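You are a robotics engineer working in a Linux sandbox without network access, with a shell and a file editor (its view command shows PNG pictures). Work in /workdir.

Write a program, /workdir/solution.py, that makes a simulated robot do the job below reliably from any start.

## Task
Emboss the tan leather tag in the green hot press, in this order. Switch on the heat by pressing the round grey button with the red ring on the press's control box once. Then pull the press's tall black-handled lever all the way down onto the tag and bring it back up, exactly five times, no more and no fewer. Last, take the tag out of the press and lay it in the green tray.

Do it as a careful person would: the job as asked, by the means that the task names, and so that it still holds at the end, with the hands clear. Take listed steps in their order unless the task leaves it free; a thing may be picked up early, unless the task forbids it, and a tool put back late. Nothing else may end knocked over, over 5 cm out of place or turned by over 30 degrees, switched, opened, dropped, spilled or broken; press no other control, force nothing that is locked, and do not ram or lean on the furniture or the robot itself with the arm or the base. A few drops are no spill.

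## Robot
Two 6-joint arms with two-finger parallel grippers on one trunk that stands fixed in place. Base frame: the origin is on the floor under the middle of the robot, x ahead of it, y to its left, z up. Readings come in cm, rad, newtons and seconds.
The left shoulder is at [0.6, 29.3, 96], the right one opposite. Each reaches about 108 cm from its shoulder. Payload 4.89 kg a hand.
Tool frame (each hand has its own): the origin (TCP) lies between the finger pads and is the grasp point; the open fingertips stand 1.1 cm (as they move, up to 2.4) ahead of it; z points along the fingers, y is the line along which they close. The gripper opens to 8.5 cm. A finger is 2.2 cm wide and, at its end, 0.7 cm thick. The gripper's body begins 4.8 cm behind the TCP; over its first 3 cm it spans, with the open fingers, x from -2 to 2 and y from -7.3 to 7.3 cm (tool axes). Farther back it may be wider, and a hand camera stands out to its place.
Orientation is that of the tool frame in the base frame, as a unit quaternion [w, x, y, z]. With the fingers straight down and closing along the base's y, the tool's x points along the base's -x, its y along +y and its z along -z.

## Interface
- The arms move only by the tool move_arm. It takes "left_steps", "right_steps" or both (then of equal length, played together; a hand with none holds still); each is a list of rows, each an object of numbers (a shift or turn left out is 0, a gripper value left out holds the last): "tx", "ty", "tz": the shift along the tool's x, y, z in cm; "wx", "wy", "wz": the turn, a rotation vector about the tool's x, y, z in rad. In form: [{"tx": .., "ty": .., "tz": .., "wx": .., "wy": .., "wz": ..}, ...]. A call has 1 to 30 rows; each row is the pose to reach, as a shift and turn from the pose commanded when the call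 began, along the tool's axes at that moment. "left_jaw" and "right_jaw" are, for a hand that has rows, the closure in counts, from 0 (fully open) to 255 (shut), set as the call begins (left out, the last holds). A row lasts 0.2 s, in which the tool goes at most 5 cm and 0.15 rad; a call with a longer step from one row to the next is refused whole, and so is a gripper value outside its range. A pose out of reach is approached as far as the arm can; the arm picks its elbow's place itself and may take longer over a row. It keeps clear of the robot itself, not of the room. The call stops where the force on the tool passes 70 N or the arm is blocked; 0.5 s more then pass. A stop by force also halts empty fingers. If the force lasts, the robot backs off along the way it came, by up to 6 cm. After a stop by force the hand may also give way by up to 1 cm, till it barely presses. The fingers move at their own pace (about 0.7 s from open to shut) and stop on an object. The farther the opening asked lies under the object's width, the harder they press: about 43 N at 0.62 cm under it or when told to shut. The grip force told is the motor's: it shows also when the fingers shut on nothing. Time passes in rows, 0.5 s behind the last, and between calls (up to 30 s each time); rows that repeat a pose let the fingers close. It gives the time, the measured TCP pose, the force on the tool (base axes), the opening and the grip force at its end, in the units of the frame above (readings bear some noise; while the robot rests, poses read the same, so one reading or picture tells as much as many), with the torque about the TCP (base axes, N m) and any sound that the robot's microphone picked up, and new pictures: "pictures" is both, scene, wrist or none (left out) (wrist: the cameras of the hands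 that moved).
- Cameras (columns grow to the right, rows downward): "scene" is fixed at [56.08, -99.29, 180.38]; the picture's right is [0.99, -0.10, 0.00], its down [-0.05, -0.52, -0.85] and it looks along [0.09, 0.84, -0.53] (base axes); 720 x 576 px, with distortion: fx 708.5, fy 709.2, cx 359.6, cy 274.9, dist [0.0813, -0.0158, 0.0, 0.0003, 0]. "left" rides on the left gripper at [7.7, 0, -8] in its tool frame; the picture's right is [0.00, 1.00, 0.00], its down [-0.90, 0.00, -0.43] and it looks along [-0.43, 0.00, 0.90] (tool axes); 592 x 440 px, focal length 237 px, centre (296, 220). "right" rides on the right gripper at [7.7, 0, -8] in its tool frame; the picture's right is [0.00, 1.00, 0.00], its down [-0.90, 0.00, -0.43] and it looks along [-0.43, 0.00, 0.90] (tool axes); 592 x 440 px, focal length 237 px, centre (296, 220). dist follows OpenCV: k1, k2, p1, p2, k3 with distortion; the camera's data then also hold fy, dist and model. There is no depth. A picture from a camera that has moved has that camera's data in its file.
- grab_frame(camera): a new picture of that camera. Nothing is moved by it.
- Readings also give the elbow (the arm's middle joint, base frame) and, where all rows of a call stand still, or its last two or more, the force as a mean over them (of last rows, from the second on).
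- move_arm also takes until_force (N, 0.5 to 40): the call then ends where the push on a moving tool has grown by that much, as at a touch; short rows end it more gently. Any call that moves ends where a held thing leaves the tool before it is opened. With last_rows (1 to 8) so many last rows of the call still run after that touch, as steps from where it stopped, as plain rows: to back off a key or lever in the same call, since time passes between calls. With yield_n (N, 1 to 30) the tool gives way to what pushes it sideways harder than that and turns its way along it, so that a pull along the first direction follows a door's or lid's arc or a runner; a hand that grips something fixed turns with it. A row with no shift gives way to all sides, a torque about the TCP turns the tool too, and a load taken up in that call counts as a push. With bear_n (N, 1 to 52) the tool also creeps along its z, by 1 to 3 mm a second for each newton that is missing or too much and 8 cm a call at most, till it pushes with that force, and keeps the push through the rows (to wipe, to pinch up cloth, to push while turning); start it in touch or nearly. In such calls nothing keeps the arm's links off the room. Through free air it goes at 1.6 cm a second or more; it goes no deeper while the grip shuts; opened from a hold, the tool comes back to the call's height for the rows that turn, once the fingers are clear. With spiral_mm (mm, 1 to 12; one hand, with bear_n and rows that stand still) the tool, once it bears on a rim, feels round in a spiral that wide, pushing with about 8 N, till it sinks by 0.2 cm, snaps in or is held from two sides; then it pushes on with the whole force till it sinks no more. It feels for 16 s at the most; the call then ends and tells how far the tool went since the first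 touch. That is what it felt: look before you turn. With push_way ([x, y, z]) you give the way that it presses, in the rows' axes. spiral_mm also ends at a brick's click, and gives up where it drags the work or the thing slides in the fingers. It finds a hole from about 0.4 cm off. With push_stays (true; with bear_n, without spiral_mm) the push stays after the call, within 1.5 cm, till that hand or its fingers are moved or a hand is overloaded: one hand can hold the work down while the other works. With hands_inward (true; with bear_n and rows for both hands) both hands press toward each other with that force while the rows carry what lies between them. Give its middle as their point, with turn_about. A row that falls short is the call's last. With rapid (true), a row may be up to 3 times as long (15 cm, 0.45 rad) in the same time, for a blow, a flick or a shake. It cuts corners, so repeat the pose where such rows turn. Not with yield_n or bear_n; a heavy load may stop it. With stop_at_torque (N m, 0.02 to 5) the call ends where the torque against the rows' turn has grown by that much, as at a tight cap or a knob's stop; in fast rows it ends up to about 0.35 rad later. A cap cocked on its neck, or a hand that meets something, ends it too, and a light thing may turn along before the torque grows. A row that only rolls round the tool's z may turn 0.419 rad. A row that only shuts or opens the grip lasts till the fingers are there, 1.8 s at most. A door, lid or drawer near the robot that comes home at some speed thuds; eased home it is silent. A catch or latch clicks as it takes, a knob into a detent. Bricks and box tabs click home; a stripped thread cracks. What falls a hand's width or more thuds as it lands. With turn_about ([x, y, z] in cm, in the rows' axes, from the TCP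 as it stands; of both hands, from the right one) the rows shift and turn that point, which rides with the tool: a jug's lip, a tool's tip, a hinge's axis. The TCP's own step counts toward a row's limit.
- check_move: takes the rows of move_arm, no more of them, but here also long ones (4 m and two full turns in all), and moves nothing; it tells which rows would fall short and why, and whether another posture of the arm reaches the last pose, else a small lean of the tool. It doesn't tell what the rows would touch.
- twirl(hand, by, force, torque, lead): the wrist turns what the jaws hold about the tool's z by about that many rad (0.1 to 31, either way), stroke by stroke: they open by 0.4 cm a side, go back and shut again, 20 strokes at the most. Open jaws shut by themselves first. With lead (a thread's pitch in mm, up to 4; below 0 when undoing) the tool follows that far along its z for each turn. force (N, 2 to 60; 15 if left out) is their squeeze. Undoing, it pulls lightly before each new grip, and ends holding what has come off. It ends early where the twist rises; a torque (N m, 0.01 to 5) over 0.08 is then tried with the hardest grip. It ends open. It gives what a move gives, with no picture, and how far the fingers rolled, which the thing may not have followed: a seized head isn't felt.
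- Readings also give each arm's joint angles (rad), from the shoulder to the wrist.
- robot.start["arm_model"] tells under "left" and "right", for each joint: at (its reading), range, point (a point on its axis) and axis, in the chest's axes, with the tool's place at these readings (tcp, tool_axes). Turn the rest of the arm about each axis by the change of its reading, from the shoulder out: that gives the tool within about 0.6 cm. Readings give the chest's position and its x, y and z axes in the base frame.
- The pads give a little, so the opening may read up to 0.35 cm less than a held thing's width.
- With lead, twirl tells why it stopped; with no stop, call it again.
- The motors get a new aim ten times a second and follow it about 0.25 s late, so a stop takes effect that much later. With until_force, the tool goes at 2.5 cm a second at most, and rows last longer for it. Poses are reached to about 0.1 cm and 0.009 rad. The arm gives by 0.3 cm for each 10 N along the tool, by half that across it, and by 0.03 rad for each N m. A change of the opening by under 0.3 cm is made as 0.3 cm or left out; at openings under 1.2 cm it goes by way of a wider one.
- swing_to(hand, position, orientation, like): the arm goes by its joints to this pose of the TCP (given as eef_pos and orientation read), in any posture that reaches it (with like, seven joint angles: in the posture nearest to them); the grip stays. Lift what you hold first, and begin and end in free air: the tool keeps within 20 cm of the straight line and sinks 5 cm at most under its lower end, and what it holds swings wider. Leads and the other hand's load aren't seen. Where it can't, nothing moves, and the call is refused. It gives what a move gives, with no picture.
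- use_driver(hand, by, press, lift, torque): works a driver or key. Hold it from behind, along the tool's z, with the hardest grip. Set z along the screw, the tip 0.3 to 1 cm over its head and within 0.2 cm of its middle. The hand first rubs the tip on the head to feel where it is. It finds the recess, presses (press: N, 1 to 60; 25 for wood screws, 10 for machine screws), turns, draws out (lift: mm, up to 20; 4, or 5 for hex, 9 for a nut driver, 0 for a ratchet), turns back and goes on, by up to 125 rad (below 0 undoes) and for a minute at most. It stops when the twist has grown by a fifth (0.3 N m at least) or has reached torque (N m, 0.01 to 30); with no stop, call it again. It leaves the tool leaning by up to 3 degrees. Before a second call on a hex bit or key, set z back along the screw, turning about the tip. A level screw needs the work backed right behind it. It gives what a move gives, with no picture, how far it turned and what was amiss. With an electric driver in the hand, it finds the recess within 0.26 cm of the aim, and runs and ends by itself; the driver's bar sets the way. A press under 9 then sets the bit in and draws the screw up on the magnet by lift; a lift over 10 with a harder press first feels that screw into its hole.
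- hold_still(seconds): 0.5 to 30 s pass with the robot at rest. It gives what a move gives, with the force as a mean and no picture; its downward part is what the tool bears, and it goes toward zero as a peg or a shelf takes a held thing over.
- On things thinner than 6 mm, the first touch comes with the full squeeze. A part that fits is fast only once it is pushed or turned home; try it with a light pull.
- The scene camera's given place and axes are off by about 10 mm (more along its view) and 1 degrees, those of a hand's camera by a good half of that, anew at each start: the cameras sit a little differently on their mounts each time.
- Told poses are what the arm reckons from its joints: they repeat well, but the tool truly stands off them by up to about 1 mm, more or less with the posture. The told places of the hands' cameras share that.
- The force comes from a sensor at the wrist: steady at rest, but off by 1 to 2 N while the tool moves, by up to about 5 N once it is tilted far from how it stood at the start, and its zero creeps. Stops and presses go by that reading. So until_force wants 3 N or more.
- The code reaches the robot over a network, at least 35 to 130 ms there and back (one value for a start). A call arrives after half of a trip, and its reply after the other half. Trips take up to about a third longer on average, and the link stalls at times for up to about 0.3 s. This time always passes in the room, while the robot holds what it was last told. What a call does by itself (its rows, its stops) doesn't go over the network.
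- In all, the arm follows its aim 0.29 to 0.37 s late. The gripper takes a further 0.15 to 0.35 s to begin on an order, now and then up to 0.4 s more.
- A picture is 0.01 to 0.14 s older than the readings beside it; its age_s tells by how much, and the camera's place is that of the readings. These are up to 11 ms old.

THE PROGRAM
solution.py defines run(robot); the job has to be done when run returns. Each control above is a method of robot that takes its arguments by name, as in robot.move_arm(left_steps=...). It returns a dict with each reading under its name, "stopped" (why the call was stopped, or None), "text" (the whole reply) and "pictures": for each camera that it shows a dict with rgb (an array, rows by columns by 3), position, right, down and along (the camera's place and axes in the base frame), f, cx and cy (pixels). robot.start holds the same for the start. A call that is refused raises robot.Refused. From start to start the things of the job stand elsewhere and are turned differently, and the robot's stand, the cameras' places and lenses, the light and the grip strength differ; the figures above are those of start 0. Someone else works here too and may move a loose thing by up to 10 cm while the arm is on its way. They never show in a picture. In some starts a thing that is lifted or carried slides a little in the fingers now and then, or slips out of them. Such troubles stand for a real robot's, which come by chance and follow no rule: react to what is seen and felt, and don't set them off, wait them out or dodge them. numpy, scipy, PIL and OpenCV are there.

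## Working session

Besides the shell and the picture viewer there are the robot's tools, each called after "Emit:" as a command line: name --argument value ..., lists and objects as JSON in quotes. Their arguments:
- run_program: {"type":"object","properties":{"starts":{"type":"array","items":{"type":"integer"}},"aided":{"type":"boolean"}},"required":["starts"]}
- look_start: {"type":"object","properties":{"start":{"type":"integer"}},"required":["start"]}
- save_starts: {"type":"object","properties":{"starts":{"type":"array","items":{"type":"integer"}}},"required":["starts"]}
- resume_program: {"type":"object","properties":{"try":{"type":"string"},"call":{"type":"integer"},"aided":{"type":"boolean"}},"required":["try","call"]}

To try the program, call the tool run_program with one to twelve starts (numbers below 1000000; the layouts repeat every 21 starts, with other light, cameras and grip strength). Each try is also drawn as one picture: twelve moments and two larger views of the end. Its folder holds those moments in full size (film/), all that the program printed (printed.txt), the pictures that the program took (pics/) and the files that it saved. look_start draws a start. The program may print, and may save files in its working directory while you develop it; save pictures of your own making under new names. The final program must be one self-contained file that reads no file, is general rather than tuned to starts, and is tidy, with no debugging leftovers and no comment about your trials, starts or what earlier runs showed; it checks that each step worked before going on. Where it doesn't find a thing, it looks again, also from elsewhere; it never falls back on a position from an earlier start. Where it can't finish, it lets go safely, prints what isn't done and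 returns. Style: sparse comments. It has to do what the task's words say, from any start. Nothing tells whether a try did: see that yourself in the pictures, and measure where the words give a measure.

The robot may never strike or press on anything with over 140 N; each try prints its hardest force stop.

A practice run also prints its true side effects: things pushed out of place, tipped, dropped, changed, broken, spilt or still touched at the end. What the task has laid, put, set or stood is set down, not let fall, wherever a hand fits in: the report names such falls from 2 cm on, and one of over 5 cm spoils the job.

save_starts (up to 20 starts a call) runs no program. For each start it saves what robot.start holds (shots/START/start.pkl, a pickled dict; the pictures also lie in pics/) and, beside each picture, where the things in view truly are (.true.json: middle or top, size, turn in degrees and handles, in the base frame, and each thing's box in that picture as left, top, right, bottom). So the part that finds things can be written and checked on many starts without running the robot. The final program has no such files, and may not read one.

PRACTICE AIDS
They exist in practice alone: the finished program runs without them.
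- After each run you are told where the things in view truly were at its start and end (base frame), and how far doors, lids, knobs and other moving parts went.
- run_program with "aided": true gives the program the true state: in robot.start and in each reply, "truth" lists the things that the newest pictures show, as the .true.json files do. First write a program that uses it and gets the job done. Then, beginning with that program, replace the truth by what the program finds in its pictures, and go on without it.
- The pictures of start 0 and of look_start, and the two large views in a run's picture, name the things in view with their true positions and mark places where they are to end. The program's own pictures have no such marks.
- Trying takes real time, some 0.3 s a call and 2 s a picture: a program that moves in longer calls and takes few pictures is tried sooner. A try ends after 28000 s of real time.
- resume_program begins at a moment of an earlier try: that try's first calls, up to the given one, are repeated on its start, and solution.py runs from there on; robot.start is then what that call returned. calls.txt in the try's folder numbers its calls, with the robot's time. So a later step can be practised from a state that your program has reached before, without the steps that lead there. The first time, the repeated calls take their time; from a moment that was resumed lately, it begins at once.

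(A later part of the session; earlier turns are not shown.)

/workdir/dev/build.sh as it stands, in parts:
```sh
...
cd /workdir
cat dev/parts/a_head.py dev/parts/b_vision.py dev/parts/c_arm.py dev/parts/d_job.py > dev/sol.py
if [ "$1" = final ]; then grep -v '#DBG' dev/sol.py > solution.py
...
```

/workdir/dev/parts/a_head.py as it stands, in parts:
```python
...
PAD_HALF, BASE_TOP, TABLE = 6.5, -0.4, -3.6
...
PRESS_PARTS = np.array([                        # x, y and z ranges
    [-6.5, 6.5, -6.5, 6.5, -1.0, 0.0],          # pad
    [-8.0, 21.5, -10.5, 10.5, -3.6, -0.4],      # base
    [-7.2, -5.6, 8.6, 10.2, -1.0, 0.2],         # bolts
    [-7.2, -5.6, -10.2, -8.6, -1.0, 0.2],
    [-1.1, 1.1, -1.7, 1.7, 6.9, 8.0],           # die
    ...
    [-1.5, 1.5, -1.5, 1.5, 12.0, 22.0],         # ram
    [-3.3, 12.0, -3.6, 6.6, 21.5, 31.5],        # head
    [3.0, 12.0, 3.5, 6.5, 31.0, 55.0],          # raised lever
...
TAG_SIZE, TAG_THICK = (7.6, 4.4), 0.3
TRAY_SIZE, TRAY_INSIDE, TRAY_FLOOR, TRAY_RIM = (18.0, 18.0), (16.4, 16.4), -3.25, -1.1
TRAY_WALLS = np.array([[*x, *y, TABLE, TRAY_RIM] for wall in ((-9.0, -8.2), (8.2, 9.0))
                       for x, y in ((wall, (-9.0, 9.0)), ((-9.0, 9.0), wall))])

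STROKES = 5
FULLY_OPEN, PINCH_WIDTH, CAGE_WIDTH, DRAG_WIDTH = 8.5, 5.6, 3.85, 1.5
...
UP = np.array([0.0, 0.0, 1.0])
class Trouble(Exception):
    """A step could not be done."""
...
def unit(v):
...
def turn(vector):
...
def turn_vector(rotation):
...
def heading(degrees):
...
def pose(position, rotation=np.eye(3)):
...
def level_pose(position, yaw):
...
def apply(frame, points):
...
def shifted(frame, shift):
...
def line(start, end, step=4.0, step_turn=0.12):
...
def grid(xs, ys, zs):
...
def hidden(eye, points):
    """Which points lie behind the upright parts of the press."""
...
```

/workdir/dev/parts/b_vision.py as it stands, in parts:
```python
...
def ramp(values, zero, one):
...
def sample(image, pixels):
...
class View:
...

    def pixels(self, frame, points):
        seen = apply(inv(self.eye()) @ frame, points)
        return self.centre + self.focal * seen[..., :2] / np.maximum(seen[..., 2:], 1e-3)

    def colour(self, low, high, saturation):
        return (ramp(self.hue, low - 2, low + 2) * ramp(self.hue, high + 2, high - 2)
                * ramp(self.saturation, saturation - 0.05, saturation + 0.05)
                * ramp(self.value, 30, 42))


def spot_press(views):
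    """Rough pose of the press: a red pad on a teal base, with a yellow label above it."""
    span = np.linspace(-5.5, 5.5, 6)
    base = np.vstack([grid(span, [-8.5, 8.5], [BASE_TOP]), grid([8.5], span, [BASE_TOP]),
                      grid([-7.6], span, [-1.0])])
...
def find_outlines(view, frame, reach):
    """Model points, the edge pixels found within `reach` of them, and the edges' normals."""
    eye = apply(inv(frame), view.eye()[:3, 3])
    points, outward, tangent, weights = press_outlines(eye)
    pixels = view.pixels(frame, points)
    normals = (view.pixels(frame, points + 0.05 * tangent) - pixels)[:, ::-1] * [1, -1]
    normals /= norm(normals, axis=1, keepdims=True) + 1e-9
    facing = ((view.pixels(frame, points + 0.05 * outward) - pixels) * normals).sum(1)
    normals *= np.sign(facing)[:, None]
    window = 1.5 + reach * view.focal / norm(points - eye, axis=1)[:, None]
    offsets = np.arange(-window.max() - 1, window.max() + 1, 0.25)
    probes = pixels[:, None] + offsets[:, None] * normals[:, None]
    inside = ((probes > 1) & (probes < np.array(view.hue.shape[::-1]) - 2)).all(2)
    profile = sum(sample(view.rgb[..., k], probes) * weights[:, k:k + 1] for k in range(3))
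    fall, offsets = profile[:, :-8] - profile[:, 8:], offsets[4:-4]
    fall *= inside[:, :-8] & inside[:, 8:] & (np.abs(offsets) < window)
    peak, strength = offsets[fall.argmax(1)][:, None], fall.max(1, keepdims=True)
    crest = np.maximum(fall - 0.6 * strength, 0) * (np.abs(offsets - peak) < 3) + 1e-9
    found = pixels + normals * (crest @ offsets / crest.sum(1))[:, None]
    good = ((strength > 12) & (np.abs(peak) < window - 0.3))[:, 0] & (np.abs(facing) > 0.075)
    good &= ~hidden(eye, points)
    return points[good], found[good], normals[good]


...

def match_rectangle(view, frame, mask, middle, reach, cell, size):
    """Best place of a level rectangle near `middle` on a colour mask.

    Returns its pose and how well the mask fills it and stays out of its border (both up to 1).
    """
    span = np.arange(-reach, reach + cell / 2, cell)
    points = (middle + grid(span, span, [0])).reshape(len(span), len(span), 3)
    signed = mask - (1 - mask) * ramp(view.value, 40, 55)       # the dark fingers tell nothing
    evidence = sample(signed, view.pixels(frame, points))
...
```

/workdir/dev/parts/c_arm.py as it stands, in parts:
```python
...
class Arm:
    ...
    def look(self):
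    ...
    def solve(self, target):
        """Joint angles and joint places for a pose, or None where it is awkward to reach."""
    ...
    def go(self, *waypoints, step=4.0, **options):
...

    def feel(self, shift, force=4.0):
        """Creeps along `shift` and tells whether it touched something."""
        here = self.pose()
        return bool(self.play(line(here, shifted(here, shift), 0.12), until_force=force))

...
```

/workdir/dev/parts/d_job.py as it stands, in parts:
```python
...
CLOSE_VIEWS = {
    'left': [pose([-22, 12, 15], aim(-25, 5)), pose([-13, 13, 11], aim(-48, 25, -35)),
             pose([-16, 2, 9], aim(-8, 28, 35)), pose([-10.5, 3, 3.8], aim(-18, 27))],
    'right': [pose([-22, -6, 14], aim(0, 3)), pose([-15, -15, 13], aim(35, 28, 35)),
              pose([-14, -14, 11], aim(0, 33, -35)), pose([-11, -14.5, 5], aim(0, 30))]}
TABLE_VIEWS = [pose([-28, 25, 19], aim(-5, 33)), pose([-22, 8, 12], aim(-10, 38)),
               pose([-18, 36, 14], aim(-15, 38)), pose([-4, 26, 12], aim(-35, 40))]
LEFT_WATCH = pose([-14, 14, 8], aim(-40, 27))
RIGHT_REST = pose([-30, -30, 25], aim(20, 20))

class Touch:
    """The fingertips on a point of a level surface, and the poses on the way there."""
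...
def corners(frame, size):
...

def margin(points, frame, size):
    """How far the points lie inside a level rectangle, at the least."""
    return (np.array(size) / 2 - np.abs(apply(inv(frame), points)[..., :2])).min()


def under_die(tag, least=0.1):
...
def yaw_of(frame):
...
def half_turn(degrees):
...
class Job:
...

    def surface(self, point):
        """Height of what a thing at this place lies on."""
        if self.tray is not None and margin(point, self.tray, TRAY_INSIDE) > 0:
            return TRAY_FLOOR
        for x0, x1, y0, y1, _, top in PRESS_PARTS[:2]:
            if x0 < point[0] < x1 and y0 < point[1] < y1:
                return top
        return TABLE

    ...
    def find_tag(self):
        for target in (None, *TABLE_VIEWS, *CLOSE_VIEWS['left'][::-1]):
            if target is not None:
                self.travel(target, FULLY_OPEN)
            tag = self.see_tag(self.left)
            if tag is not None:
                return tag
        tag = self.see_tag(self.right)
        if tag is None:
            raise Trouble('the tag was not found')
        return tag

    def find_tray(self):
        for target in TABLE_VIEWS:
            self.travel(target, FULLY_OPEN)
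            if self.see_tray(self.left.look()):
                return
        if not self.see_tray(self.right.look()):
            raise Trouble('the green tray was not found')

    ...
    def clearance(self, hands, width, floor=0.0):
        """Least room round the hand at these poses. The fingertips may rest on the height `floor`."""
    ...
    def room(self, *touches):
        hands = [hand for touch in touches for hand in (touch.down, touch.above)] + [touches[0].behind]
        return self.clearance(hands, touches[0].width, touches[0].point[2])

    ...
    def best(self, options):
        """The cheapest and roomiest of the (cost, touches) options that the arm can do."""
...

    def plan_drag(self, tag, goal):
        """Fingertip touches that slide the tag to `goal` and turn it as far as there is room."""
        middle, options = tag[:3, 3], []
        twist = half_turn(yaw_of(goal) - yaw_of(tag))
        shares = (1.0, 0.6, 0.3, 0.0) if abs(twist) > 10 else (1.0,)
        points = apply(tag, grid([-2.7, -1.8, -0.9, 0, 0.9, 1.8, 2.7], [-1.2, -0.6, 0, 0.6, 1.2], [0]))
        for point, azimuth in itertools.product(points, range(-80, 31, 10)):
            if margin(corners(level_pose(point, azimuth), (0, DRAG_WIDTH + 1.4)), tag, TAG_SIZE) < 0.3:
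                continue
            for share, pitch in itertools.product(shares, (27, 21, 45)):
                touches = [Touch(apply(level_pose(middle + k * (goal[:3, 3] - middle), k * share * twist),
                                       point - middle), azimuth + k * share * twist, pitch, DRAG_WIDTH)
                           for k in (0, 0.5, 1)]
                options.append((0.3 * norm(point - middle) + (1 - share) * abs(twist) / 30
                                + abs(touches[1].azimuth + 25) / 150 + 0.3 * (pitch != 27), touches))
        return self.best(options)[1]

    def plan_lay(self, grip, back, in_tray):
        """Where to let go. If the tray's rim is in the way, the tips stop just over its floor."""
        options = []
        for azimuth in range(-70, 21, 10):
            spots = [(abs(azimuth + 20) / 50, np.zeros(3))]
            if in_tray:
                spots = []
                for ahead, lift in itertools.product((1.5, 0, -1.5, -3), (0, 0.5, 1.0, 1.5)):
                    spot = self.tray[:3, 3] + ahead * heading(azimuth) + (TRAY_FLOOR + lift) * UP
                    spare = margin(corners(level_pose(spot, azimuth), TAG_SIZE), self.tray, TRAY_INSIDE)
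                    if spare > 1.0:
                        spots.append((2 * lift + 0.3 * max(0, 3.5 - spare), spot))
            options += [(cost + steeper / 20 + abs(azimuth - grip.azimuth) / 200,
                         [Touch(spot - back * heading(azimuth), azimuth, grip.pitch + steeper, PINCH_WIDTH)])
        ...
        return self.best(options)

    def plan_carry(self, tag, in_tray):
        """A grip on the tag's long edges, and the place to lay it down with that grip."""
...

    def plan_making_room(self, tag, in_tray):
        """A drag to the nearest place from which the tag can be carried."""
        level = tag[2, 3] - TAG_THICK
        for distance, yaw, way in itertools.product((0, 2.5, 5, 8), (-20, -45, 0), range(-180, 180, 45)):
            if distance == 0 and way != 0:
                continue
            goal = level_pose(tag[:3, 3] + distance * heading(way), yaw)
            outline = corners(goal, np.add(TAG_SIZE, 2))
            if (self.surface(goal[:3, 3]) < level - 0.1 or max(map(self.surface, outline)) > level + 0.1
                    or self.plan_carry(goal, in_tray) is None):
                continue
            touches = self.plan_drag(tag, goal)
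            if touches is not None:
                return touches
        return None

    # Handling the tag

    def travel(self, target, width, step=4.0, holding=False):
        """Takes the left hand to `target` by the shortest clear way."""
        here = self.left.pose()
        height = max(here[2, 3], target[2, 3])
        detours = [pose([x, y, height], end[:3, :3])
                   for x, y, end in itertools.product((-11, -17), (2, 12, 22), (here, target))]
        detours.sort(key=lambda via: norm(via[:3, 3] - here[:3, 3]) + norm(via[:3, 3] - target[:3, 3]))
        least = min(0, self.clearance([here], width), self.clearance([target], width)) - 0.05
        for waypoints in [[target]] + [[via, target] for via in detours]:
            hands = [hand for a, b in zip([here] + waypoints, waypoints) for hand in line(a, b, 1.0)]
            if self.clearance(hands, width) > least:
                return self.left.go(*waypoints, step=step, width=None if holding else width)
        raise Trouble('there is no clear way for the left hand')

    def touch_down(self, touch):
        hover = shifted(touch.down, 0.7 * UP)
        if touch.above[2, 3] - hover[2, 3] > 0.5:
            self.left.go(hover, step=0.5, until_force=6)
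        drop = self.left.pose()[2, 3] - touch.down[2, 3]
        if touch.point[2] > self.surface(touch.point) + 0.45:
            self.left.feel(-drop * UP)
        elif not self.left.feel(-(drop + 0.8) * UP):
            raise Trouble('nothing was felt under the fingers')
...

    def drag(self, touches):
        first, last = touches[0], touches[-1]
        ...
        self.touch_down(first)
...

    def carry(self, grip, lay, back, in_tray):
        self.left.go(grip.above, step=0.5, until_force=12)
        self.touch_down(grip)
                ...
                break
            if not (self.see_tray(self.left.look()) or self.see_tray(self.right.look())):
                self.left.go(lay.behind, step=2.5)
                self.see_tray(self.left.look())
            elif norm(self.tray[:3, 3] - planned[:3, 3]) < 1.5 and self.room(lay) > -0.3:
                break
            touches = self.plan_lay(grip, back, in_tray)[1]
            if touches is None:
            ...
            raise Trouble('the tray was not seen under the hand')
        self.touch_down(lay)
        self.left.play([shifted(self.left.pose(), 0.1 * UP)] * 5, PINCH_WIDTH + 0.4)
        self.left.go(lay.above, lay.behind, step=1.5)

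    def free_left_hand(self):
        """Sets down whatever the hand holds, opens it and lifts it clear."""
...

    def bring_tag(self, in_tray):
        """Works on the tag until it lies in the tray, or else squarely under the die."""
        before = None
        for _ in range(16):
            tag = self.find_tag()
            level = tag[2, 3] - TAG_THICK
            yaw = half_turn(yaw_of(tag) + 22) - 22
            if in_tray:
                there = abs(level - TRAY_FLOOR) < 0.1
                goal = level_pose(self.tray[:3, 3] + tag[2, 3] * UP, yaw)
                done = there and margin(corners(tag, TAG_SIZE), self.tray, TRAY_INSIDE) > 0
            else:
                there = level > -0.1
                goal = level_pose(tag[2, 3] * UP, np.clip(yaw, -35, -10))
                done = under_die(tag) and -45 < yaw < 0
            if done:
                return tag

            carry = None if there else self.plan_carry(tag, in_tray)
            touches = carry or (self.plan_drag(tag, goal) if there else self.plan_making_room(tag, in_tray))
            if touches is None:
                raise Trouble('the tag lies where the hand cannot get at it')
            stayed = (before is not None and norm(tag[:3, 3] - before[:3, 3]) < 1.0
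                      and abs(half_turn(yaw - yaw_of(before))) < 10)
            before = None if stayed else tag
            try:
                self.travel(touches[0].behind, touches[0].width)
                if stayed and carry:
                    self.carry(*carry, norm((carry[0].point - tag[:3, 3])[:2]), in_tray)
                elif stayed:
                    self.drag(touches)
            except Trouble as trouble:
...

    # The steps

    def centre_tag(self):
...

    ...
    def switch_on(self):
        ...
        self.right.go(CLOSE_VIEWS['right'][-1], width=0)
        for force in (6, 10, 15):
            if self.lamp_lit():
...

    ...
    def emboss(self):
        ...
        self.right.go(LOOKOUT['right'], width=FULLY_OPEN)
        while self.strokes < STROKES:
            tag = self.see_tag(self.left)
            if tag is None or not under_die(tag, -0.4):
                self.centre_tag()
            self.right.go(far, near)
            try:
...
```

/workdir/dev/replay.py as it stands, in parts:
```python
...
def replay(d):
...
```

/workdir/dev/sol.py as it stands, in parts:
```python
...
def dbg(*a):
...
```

View /workdir/dev/a.png

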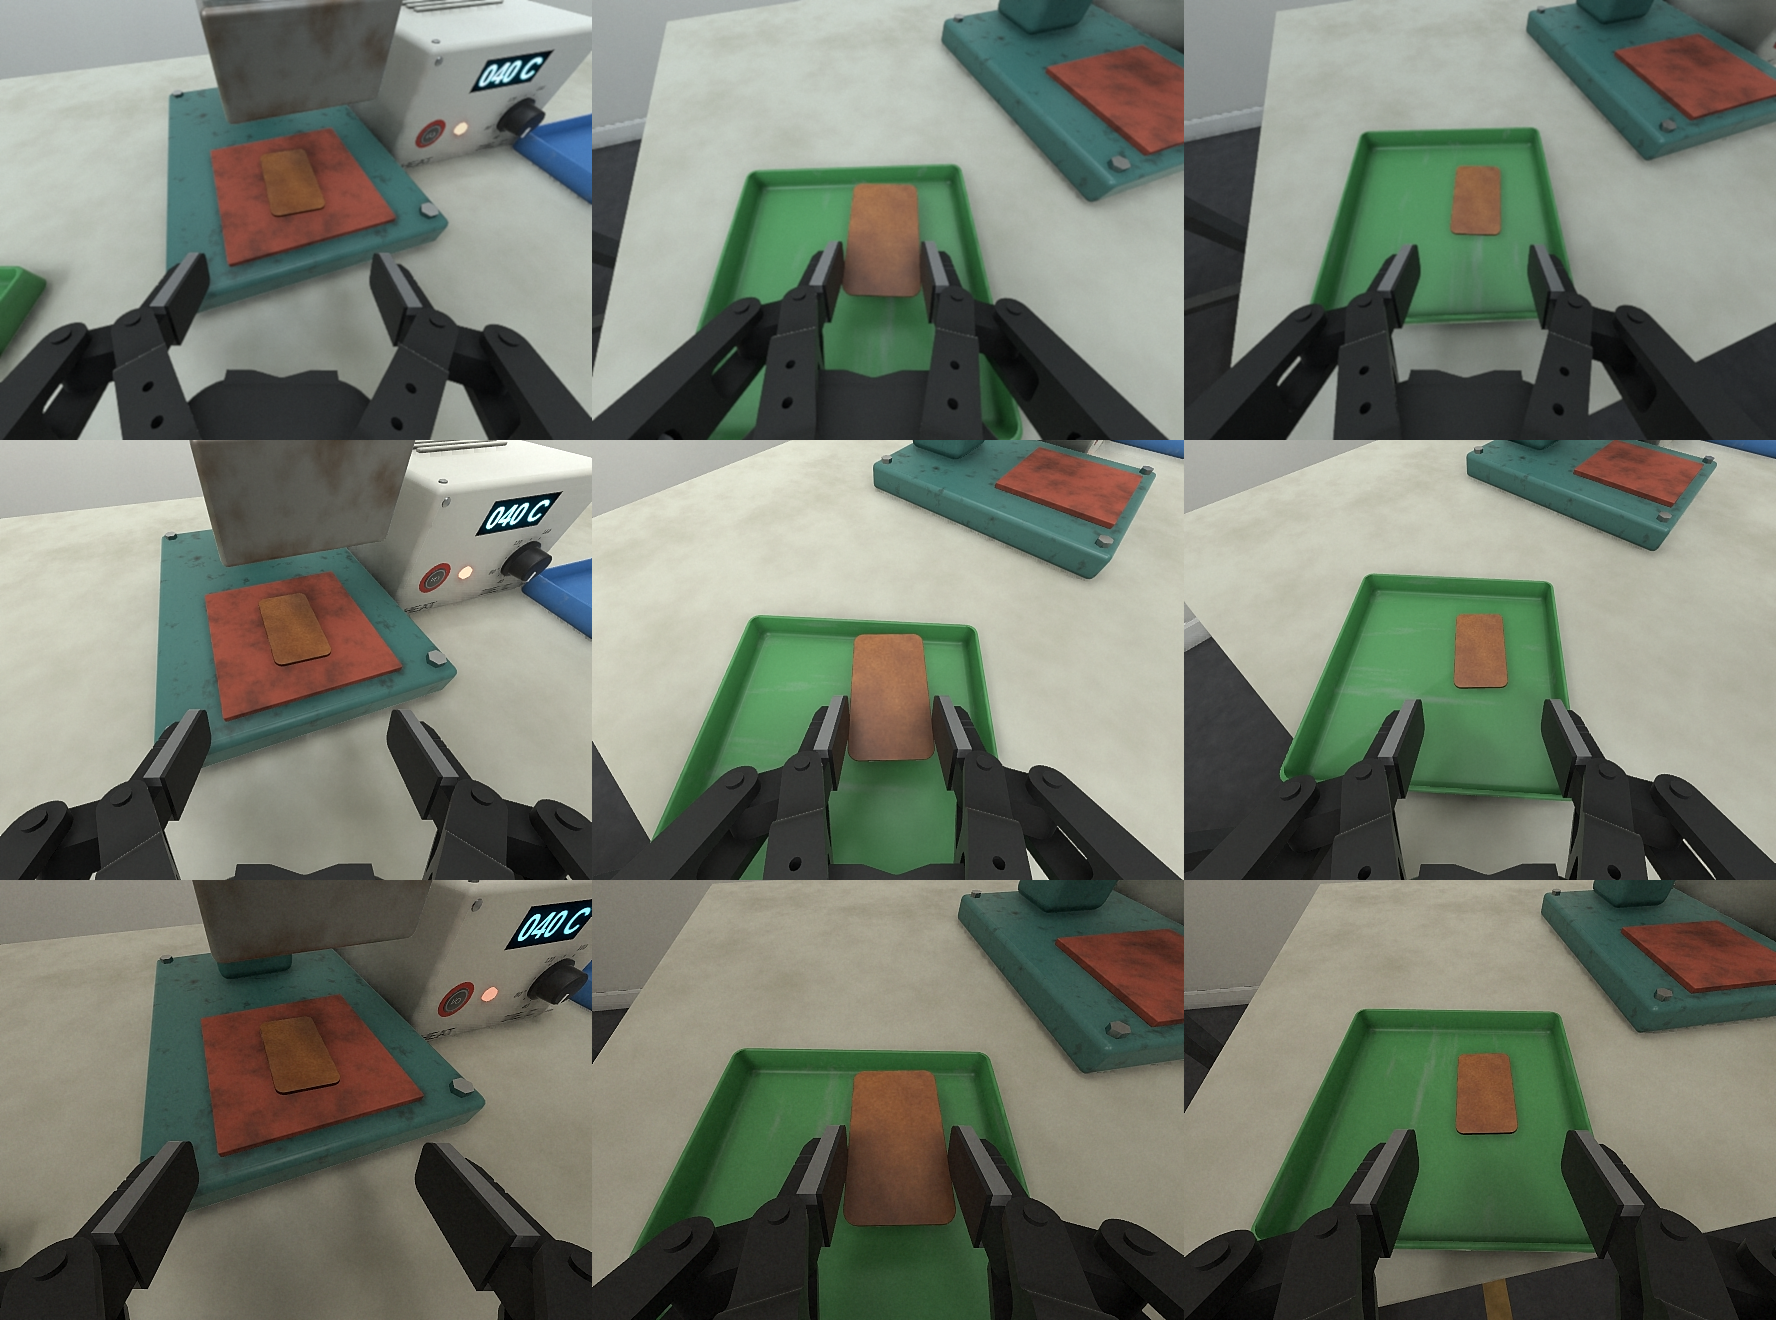

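```bash
cd /workdir; python - <<'E'
p='dev/parts/b_vision.py';s=open(p).read()
s=s.replace('''                * ramp(self.value, 30, 42))
''','''                * ramp(self.value, 30, 42))

    def evidence(self, *colour):
        """1 on the colour, -1 off it, and 0 on what is as dark as the fingers."""
        mask = self.colour(*colour)
        return mask - (1 - mask) * ramp(self.value, 42, 58)
''')
a=s.index("def match_rectangle")
s=s[:a]+'''def match_rectangle(view, frame, image, middle, reach, cell, size):
    """Best place of a level rectangle near `middle` on an evidence image.

    Returns its pose, the share of it that was seen, and how much speaks against it.
    """
    span = np.arange(-reach, reach + cell / 2, cell)
    points = (middle + grid(span, span, [0])).reshape(len(span), len(span), 3)
    evidence = sample(image, view.pixels(frame, points))
    evidence[hidden(view.eye_in(frame), points)] = 0

    def cover(offsets, yaw, grow=0.0):
        inward = np.array(size) / 2 + grow - np.abs(offsets @ turn(UP * np.radians(yaw)))[..., :2]
        return ramp(inward, -2 * cell, 2 * cell).prod(-1)

    half = int(norm(size) / 2 / cell) + 2
    steps = np.arange(-half, half + 1) * cell
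    patch = grid(steps, steps, [0]).reshape(len(steps), len(steps), 3)
    trials = []
    for yaw in range(0, 180, 10):
        sums = cv2.filter2D(evidence, -1, cover(patch, yaw), borderType=cv2.BORDER_CONSTANT)
        trials.append((sums.max(), *points.reshape(-1, 3)[sums.argmax(), :2], yaw))
    start = np.array(max(trials)[1:])
    near = norm(points[..., :2] - start[:2], axis=2) < norm(size) / 2 + 3
    points, evidence = points[near], evidence[near]
    simplex = start + np.vstack([np.zeros(3), np.diag([cell, cell, 4])])
    x, y, yaw = minimize(lambda v: -evidence @ cover(points - [v[0], v[1], 0], v[2]), start, method='Nelder-Mead',
                         options={'initial_simplex': simplex, 'xatol': 0.01, 'fatol': 0.01}).x
    offsets = points - [x, y, 0]
    inner, border = cover(offsets, yaw, -0.3), cover(offsets, yaw, 2.0) - cover(offsets, yaw, 1.0)
    yes, no = np.maximum(evidence, 0), np.maximum(-evidence, 0)
    against = no @ inner / inner.sum() + yes @ border / border.sum()
    return level_pose([x, y, middle[2]], yaw), yes @ inner / inner.sum(), against


def fit_leaning(views, frame, images, middle):
    """Full pose of the tag from several views, however it leans, and its mean misfit."""
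    points = grid(np.linspace(-4.8, 4.8, 25), np.linspace(-3.2, 3.2, 17), [0])
    inward = (np.array(TAG_SIZE) / 2 - np.abs(points[:, :2])).min(1)

    def misfit(values, blurred, softness):
        tag = frame @ pose(values[:3], turn(values[3:]))
        wanted = 2 * ramp(inward, -softness, softness) - 1
        return np.concatenate([sample(image, view.pixels(tag, points)) - wanted
                               for view, image in zip(views, blurred)])

    guesses = [np.append(middle, turn_vector(turn(lean) @ turn(UP * np.radians(yaw))))
               for yaw in (0, 45, 90, 135) for lean in [0 * UP] + [0.6 * heading(a) for a in (0, 90, 180, 270)]]
    for blur, softness in ((7, 0.9), (2, 0.25)):
        blurred = [cv2.GaussianBlur(image, (0, 0), blur) for image in images]
        fits = sorted((least_squares(misfit, guess, args=(blurred, softness), x_scale=[1, 1, 1, 0.3, 0.3, 0.3],
                                     max_nfev=25) for guess in guesses), key=lambda fit: fit.cost)
        guesses = [fit.x for fit in fits[:4]]
    tag = pose(guesses[0][:3], turn(guesses[0][3:]))
    return tag if tag[2, 2] > 0 else tag @ np.diag([1, -1, -1, 1]), np.abs(fits[0].fun).mean()
'''
s=s.replace('''    def pixels(self, frame, points):''','''    def eye_in(self, frame):
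        return apply(inv(frame), self.eye()[:3, 3])

    def pixels(self, frame, points):''')
s=s.replace("eye = apply(inv(frame), view.eye()[:3, 3])","eye = view.eye_in(frame)")
open(p,'w').write(s)

p='dev/parts/a_head.py';s=open(p).read()
s=s.replace("(16.4, 16.4), -3.25, -1.1","(16.4, 16.4), -3.15, -1.1")
s=s.replace('''                       for x, y in ((wall, (-9.0, 9.0)), ((-9.0, 9.0), wall))])''','''                       for x, y in ((wall, (-9.0, 9.0)), ((-9.0, 9.0), wall))]
                      + [[-9.0, 9.0, -9.0, 9.0, TABLE, TRAY_FLOOR]])''').replace("TRAY_WALLS","TRAY_PARTS")
s=s.replace("[-3.3, 12.0, -3.6, 6.6, 21.5, 31.5]","[-3.3, 12.0, -3.6, 6.6, 21.5, 33.0]")
open(p,'w').write(s)

p='dev/parts/d_job.py';s=open(p).read()
s=s.replace("TRAY_WALLS","TRAY_PARTS")
a=s.index("    def surface(self");b=s.index("    def find_tray")
s=s[:a]+'''    def surface(self, points):
        """Height of the highest thing on the table under these points."""
        height = TABLE
        for frame, boxes in ((np.eye(4), PRESS_PARTS[:4]), (self.tray, TRAY_PARTS)):
            if frame is not None:
                flat = np.atleast_2d(apply(inv(frame), points))[:, None, :2]
                over = ((flat > boxes[:, 0:4:2]) & (flat < boxes[:, 1:4:2])).all(2).any(0)
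                height = boxes[over, 5].max(initial=height)
        return height

    def lies_free(self, tag, spare):
        """Whether nothing within `spare` of a flat tag stands higher than what it lies on."""
        return self.surface(area(tag, np.add(TAG_SIZE, 2 * spare))) < tag[2, 3] - TAG_THICK + 0.1

    def see_tray(self, view):
        green = view.evidence(95, 140, 0.28) * (1 - view.colour(5, 45, 0.3))
        tray, seen, against = match_rectangle(view, self.frame, green, np.array([0, 12, TRAY_RIM - 0.3]),
                                              45, 0.5, TRAY_SIZE)
        dbg('  tray', tray[:2, 3], yaw_of(tray) % 90, seen, against)  #DBG
        found = seen > 0.3 and against < 0.4 * seen
        if found:
            self.tray = level_pose([*tray[:2, 3], 0], yaw_of(tray))
        return found

    def tan(self, view, arm):
        return view.evidence(self.pad_hues[arm] + 5.5, self.pad_hues[arm] + 24, 0.4)

    def see_tag(self, arm):
        """The tag's top, taken to lie flat, and whether it looks so. None if it is not seen."""
        view = arm.look()
        if arm is self.left:
            self.see_tray(view)
        tan, eye = self.tan(view, arm), view.eye_in(self.frame)
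        ray = match_rectangle(view, self.frame, tan, np.array([0, 14, -1.5]), 36, 0.4, TAG_SIZE)[0][:3, 3] - eye
        for level in (0, BASE_TOP, TRAY_FLOOR, TABLE):
            middle = eye + ray * (level + TAG_THICK - eye[2]) / ray[2]
            if self.surface(middle) >= level:
                break
        tag, seen, against = match_rectangle(view, self.frame, tan, middle, 8, 0.1, TAG_SIZE)
        dbg('tag', tag[:3, 3], half_turn(yaw_of(tag)), seen, against)  #DBG
        if seen < 0.3 or against > 0.75:
            return None, False
        return tag, seen > 0.6 and against < 0.15 and self.lies_free(tag, 0.8 * (level < BASE_TOP))

    def inspect_tag(self, middle):
        """Looks at a tag that may be leaning on something from several sides."""
        views = []
        for aside in (-4, 0.5, 5):
            for azimuth, back in itertools.product((-15, -40, 10), (0, 4)):
                point = middle + aside * heading(azimuth + 90) - back * heading(azimuth)
                hand = shifted(Touch(point, azimuth, 35, FULLY_OPEN).behind, UP)
                if self.clearance([hand], FULLY_OPEN) > 0.3 and self.left.solve(hand) is not None:
                    self.travel(hand, FULLY_OPEN)
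                    views.append(self.left.look())
                    self.see_tray(views[-1])
                    break
        if len(views) < 2:
            return None
        tag, misfit = fit_leaning(views, self.frame, [self.tan(view, self.left) for view in views],
                                  np.append(middle[:2], max(middle[2], -2.0)))
        dbg('inspect', tag[:3, 3], half_turn(yaw_of(tag)), tag[:3, 2], misfit)  #DBG
        if misfit > 0.45:
            return None
        top = self.surface(tag[:3, 3]) + TAG_THICK
        if np.abs(corners(tag, TAG_SIZE)[:, 2] - top).max() < 0.3:
            return level_pose([*tag[:2, 3], top], yaw_of(tag))
        return tag

    def find_tag(self):
        for target in (None, *TABLE_VIEWS, *CLOSE_VIEWS['left'][::-1], 'other hand'):
            if isinstance(target, np.ndarray):
                self.travel(target, FULLY_OPEN)
            tag, flat = self.see_tag(self.right if isinstance(target, str) else self.left)
            if tag is not None and not flat:
                tag = self.inspect_tag(tag[:3, 3])
            if tag is not None:
                return tag
        raise Trouble('the tag was not found')

'''+s[b:]
s=s.replace('''def margin(points''','''def area(frame, size):
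    return apply(frame, grid(*(np.linspace(-side / 2, side / 2, 15) for side in size), [0]))


def margin(points''')
s=s.replace("touches[0].width, touches[0].point[2])","touches[0].width, min(touch.point[2] for touch in touches))")
a=s.index("    def plan_drag");b=s.index("    def plan_lay")
s=s[:a]+'''    def plan_drag(self, tag, goal):
        """Fingertip touches that slide the tag to `goal` and turn it as far as there is room."""
        middle, options = tag[:3, 3], []
        twist = half_turn(yaw_of(goal) - yaw_of(tag))
        twists = twist * np.array([1.0, 0.7, 0.35, 0.0] if abs(twist) > 10 else [1.0])
        pitches = (27, 21, 45) if goal[2, 3] > BASE_TOP else (45, 33, 60)
        points = apply(tag, grid(np.linspace(-2.7, 2.7, 7), np.linspace(-1.4, 1.4, 5), [0]))
        for point, azimuth in itertools.product(points, range(-80, 31, 10)):
            if margin(corners(level_pose(point, azimuth), (0, DRAG_WIDTH + 1.4)), tag, TAG_SIZE) < 0.3:
                continue
            for part, pitch in itertools.product(twists, pitches):
                end = apply(level_pose(goal[:3, 3], part), (point - middle) * [1, 1, 0])
                touches = [Touch(point + k * (end - point), azimuth + k * part / TURN_FOLLOWED, pitch, DRAG_WIDTH)
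                           for k in (0, 0.5, 1)]
                cost = (0.3 * norm(point - middle) + 1.5 * (point[2] - goal[2, 3]) + abs(twist - part) / 30
                        + abs(touches[1].azimuth + 25) / 150 + 0.3 * (pitch != pitches[0]))
                options.append((cost, touches))
        return self.best(options)[1]

'''+s[b:]
s=s.replace("(2 * lift + 0.3 * max(0, 3.5 - spare), spot)","(2 * lift + 0.1 * abs(ahead) + 0.3 * max(0, 3.5 - spare), spot)")
a=s.index("    def plan_making_room");b=s.index("    # Handling the tag")
s=s[:a]+'''    def plan_making_room(self, tag, in_tray):
        """A drag to a near place where the tag lies flat and from which it can be carried."""
        outline = area(tag, TAG_SIZE)
        leaning = tag[2, 2] < 0.97
        level = self.surface(outline[outline[:, 2].argmin()] if leaning else tag[:3, 3])
        yaws = (yaw_of(tag), -20, -45, 0)
        for distance, way, yaw in itertools.product((0, 2, 3.5, 5, 7, 10), range(-180, 180, 30), yaws):
            if (distance == 0 and way != 0) or (leaning and (yaw != yaws[0] or distance < 3
                                                             or heading(way) @ unit(tag[:2, 2] @ np.eye(2, 3)) < 0.4)):
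                continue
            start = level_pose([*tag[:2, 3], level + TAG_THICK], yaw_of(tag))
            goal = level_pose(start[:3, 3] + distance * heading(way), yaw)
            if (goal[0, 3] < min(NEAREST_DRAG, tag[0, 3]) or self.surface(goal[:3, 3]) != level
                    or not self.lies_free(goal, 1.0)
                    or not (leaning or all(self.lies_free(step, -0.3) for step in line(start, goal, 1.0)))):
                continue
            if leaning or self.plan_carry(goal, in_tray) is not None:
                touches = self.plan_drag(tag, goal)
                if touches is not None:
                    return touches
        return None

    def plan_next(self, tag, in_tray):
        """The next thing to do with the tag: a method, and the touches that it needs."""
        middle, flat = tag[:3, 3], tag[2, 2] > 0.9999
        yaw = half_turn(yaw_of(tag) + 22) - 22
        on_pad = tag[2, 2] > 0.97 and middle[2] > BASE_TOP and self.surface(area(tag, (6.6, 3.4))) >= 0
        if flat and (in_tray or not on_pad):
            touches = self.plan_carry(tag, in_tray)
            if touches is not None:
                return self.carry, touches
        touches = None
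        if on_pad:
            touches = self.plan_drag(tag, level_pose(TAG_THICK * UP, np.clip(yaw, -30, -15)))
        touches = touches or self.plan_making_room(tag, in_tray)
        if touches is None:
            raise Trouble('the tag lies where the hand cannot get at it')
        return self.drag, touches

'''+s[b:]
a=s.index("    def touch_down");b=s.index("    def drag(")
s=s[:a]+'''    def touch_down(self, touch, until_felt=True):
        hover = shifted(touch.down, 0.7 * UP)
        if touch.above[2, 3] - hover[2, 3] > 0.5 and self.left.feel(hover[:3, 3] - touch.above[:3, 3], step=0.35):
            return
        drop = self.left.pose()[2, 3] - touch.down[2, 3]
        if not until_felt:
            self.left.feel(-drop * UP)
        elif not self.left.feel((self.surface(touch.point) - touch.point[2] - drop - 0.8) * UP):
            raise Trouble('nothing was felt under the fingers')
        dbg('touch', self.left.pose()[:3, 3] - touch.down[:3, 3], touch.point, touch.azimuth, touch.pitch)  #DBG

'''+s[b:]
s=s.replace("    def drag(self, touches):","    def drag(self, touches, *_):")
s=s.replace('''    def carry(self, grip, lay, back, in_tray):
''','''    def carry(self, touches, tag, in_tray):
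        grip, lay = touches
''')
s=s.replace('''            if not (self.see_tray(self.left.look()) or self.see_tray(self.right.look())):
                self.left.go(lay.behind, step=2.5)
                self.see_tray(self.left.look())
''','''            if not self.see_tray(self.left.look()):
                self.travel(lay.behind, PINCH_WIDTH, step=2.5, holding=True)
                self.see_tray(self.left.look()) or self.see_tray(self.right.look())
''')
s=s.replace("touches = self.plan_lay(grip, back, in_tray)[1]","touches = self.plan_lay(grip, norm((grip.point - tag[:3, 3])[:2]), in_tray)[1]")
s=s.replace("        self.touch_down(lay)\n","        self.touch_down(lay, until_felt=lay.point[2] < self.surface(lay.point) + 0.1)\n")
a=s.index("    def bring_tag");b=s.index("    # The steps")
s=s[:a]+'''    def bring_tag(self, in_tray):
        """Works on the tag until it lies flat in the tray, or else squarely under the die."""
        for _ in range(12):
            tag = self.find_tag()
            if in_tray:
                if (tag[2, 2] > 0.9999 and tag[2, 3] < TRAY_RIM
                        and margin(corners(tag, TAG_SIZE), self.tray, TRAY_INSIDE) > -0.5):
                    return
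            elif under_die(tag) and abs(half_turn(yaw_of(tag) + 24)) < 32:
                return
            try:
                action, touches = self.plan_next(tag, in_tray)
                self.travel(touches[0].behind, touches[0].width)
                again, flat = self.see_tag(self.left)
                if again is None or norm((again - tag)[:2, 3]) > (1.0 if flat else 2.5):
                    continue
                if flat and (norm((again - tag)[:2, 3]) > 0.3 or abs(half_turn(yaw_of(again) - yaw_of(tag))) > 3):
                    tag = again
                    action, touches = self.plan_next(tag, in_tray)
                    self.travel(touches[0].behind, touches[0].width)
                action(touches, tag, in_tray)
            except Trouble as trouble:
                print(f'Trying again: {trouble}.')
                self.free_left_hand()
        raise Trouble('the tag did not end up where it should')

    def tag_is_set(self):
        tag, flat = self.see_tag(self.left)
        return flat and under_die(tag, -0.4)

'''+s[b:]
s=s.replace('''            tag = self.see_tag(self.left)
            if tag is None or not under_die(tag, -0.4):
                self.centre_tag()''','''            if not self.tag_is_set():
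                self.centre_tag()''')
s=s.replace('''                while self.strokes < STROKES:
                    tag = self.see_tag(self.left)
                    if tag is None or not under_die(tag, -0.4):
                        break
''','''                while self.strokes < STROKES and self.tag_is_set():
''')
s=s.replace("for force in (6, 10, 15):","for force in (10, 14, 18):")
s=s.replace('''RIGHT_REST =''','''TURN_FOLLOWED = 0.77        # share of the fingertips' turn that a dragged tag follows
NEAREST_DRAG = -17.0        # keeps a dragged tag off the table's front edge
RIGHT_REST =''')
open(p,'w').write(s)
p='dev/parts/c_arm.py';s=open(p).read()
s=s.replace("def feel(self, shift, force=4.0):","def feel(self, shift, force=4.0, step=0.12):").replace("shifted(here, shift), 0.12)","shifted(here, shift), step)")
open(p,'w').write(s)
E
dev/build.sh; cd dev; OMP_NUM_THREADS=1 python t2.py | sed 's/ views.*//; s/-44:True -1:True//' | grep drag
cat > t4.py <<'E'
from replay import *
for s in(1,2,4):
    j,L,V,(o,tag,tray)=replay(f'/workdir/runs/008_start{s}')
    sol.dbg=lambda *a:print(*[np.round(x,2) if not isinstance(x,str) else x for x in a],end=' ')
    print((tray['top']-j.frame[:3,3])[:2],tray['yaw']%90)
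    for v in L[-6:]: print(j.see_tray(v))
E
python t4.py
```

```text
1015 solution.py
0 [ 0.5 -2.4] 42 drag [[-1.31 -3.08  0.3 ] az0 p27 r0.95][[-1.65  1.    0.3 ] az-68 p27 r0.95] 0.6s
1 [1.3 1.5] 22 drag [[-0.37  0.83  0.3 ] az0 p27 r0.95][[-1.77  0.31  0.3 ] az-42 p27 r0.90] 0.5s
2 [ 1.  -2.5] 42 drag [[-0.81 -3.18  0.3 ] az0 p27 r0.95][[-1.65  1.    0.3 ] az-68 p27 r0.95] 0.7s
3 [ 0.4 -2.4] -89 drag [[ 0.4 -2.4  0.3] az-20 p21 r0.53][[0.  0.  0.3] az5 p21 r0.53] 2.2s
4 [2.5 0.8] 40 drag [[0.67 0.18 0.3 ] az0 p27 r0.57][[-1.65  1.    0.3 ] az-65 p27 r0.95] 1.0s
5 [ 0.9 -1.1] 23 drag [[-0.76 -1.8   0.3 ] az0 p27 r0.95][[-1.77  0.31  0.3 ] az-43 p27 r0.85] 0.5s
6 [0.5 3.3] 4 drag [[-0.4   3.24  0.3 ] az0 p27 r0.95][[-0.89  0.16  0.3 ] az-18 p27 r0.95] 0.3s
7 [0.9 3.5] -77 drag [[0.7  4.38 0.3 ] az-50 p27 r0.95][[-0.74  0.52  0.3 ] az5 p27 r0.95] 0.4s
8 [ 1.2 -3.1] -50 drag [[-0.49 -2.17  0.3 ] az-10 p27 r0.85][[-1.83  0.6   0.3 ] az4 p27 r0.95] 0.9s
9 [-2.5 -2.8] -2 drag [[-2.5 -2.8  0.3] az10 p27 r0.95][[0.  0.  0.3] az-0 p27 r0.95] 0.1s
10 [2.5 0.6] -19 drag [[1.03 1.85 0.3 ] az-70 p27 r0.95][[-1.47  1.25  0.3 ] az-70 p27 r0.95] 0.3s
11 [-2.4 -0.4] -109 drag [[-2.11  0.45  0.3 ] az-80 p21 r0.53][[-0.74  0.52  0.3 ] az16 p21 r0.53] 1.0s
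12 [ 3.1 -1.1] -36 drag [[ 1.64 -0.04  0.3 ] az0 p21 r0.53][[-1.47  1.03  0.3 ] az1 p21 r0.53] 0.4s
13 [-3.2  3.4] -102 drag [[-3.2  3.4  0.3] az-80 p27 r1.00][[0.  0.  0.3] az7 p27 r0.82] 0.4s
14 [-2.1 -2.3] -47 drag [[-2.1 -2.3  0.3] az-20 p27 r0.95][[0.  0.  0.3] az-4 p27 r0.88] 0.3s
15 [-1.8  3.3] -32 drag [[-1.8  3.3  0.3] az0 p27 r0.95][[0.  0.  0.3] az0 p27 r0.95] 0.1s
16 [ 2.3 -1.9] 44 drag [[ 0.52 -2.65  0.3 ] az0 p21 r0.53][[-1.65  1.    0.3 ] az-70 p21 r0.41] 1.2s
17 [ 2.7 -1.4] 51 drag [[ 1.59 -1.66  0.3 ] az10 p21 r0.37][[-0.76  0.85  0.3 ] az-69 p21 r0.21] 1.0s
18 [3.4 0.7] -69 drag [[2.43 3.22 0.3 ] az-60 p27 r0.87][[-2.21  1.55  0.3 ] az-16 p27 r0.95] 0.9s
19 [ 0.7 -1.9] -24 drag [[-0.12 -1.53  0.3 ] az0 p27 r0.95][[-0.82  0.37  0.3 ] az0 p27 r0.95] 0.1s
20 [2.6 2.8] 2 drag [[0.78 3.44 0.3 ] az-40 p27 r0.95][[-1.65  1.    0.3 ] az-56 p27 r0.95] 0.6s
[-7.26 31.94] 72.0
  tray [-7.56 32.03] 72.47 0.97 0.02 True
  tray [-7.53 30.7 ] 66.46 0.02 0.0 False
  tray [-8.05 30.18] 69.55 0.04 0.0 False
  tray [-7.18 32.1 ] 71.57 0.48 0.14 True
  tray [-7.19 31.74] 74.07 0.49 0.15 True
  tray [-7.18 32.03] 72.18 0.78 0.05 True
[-0.08 38.33] 36.0
  tray [-0.37 37.91] 36.47 0.98 0.05 True
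  tray [35.  50.5] 50.0 0.0 0.0 False
  tray [29.5 56. ] 10.0 0.0 0.0 False
  tray [-0.22 37.98] 37.47 0.47 0.1 True
  tray [-0.02 38.13] 35.76 0.46 0.15 True
  tray [ 0.02 38.1 ] 35.26 0.8 0.05 True
[-13.22  29.5 ] 79.0
  tray [-13.29  29.35] 79.39 0.96 0.02 True
  tray [23. 45.] 80.0 0.0 0.0 False
  tray [10.5 46. ] 40.0 0.0 0.0 False
  tray [-13.08  29.37] 78.68 0.4 0.05 True
  tray [-13.07  29.42] 78.69 0.42 0.04 True
  tray [-13.04  29.49] 77.89 0.79 0.04 True
```

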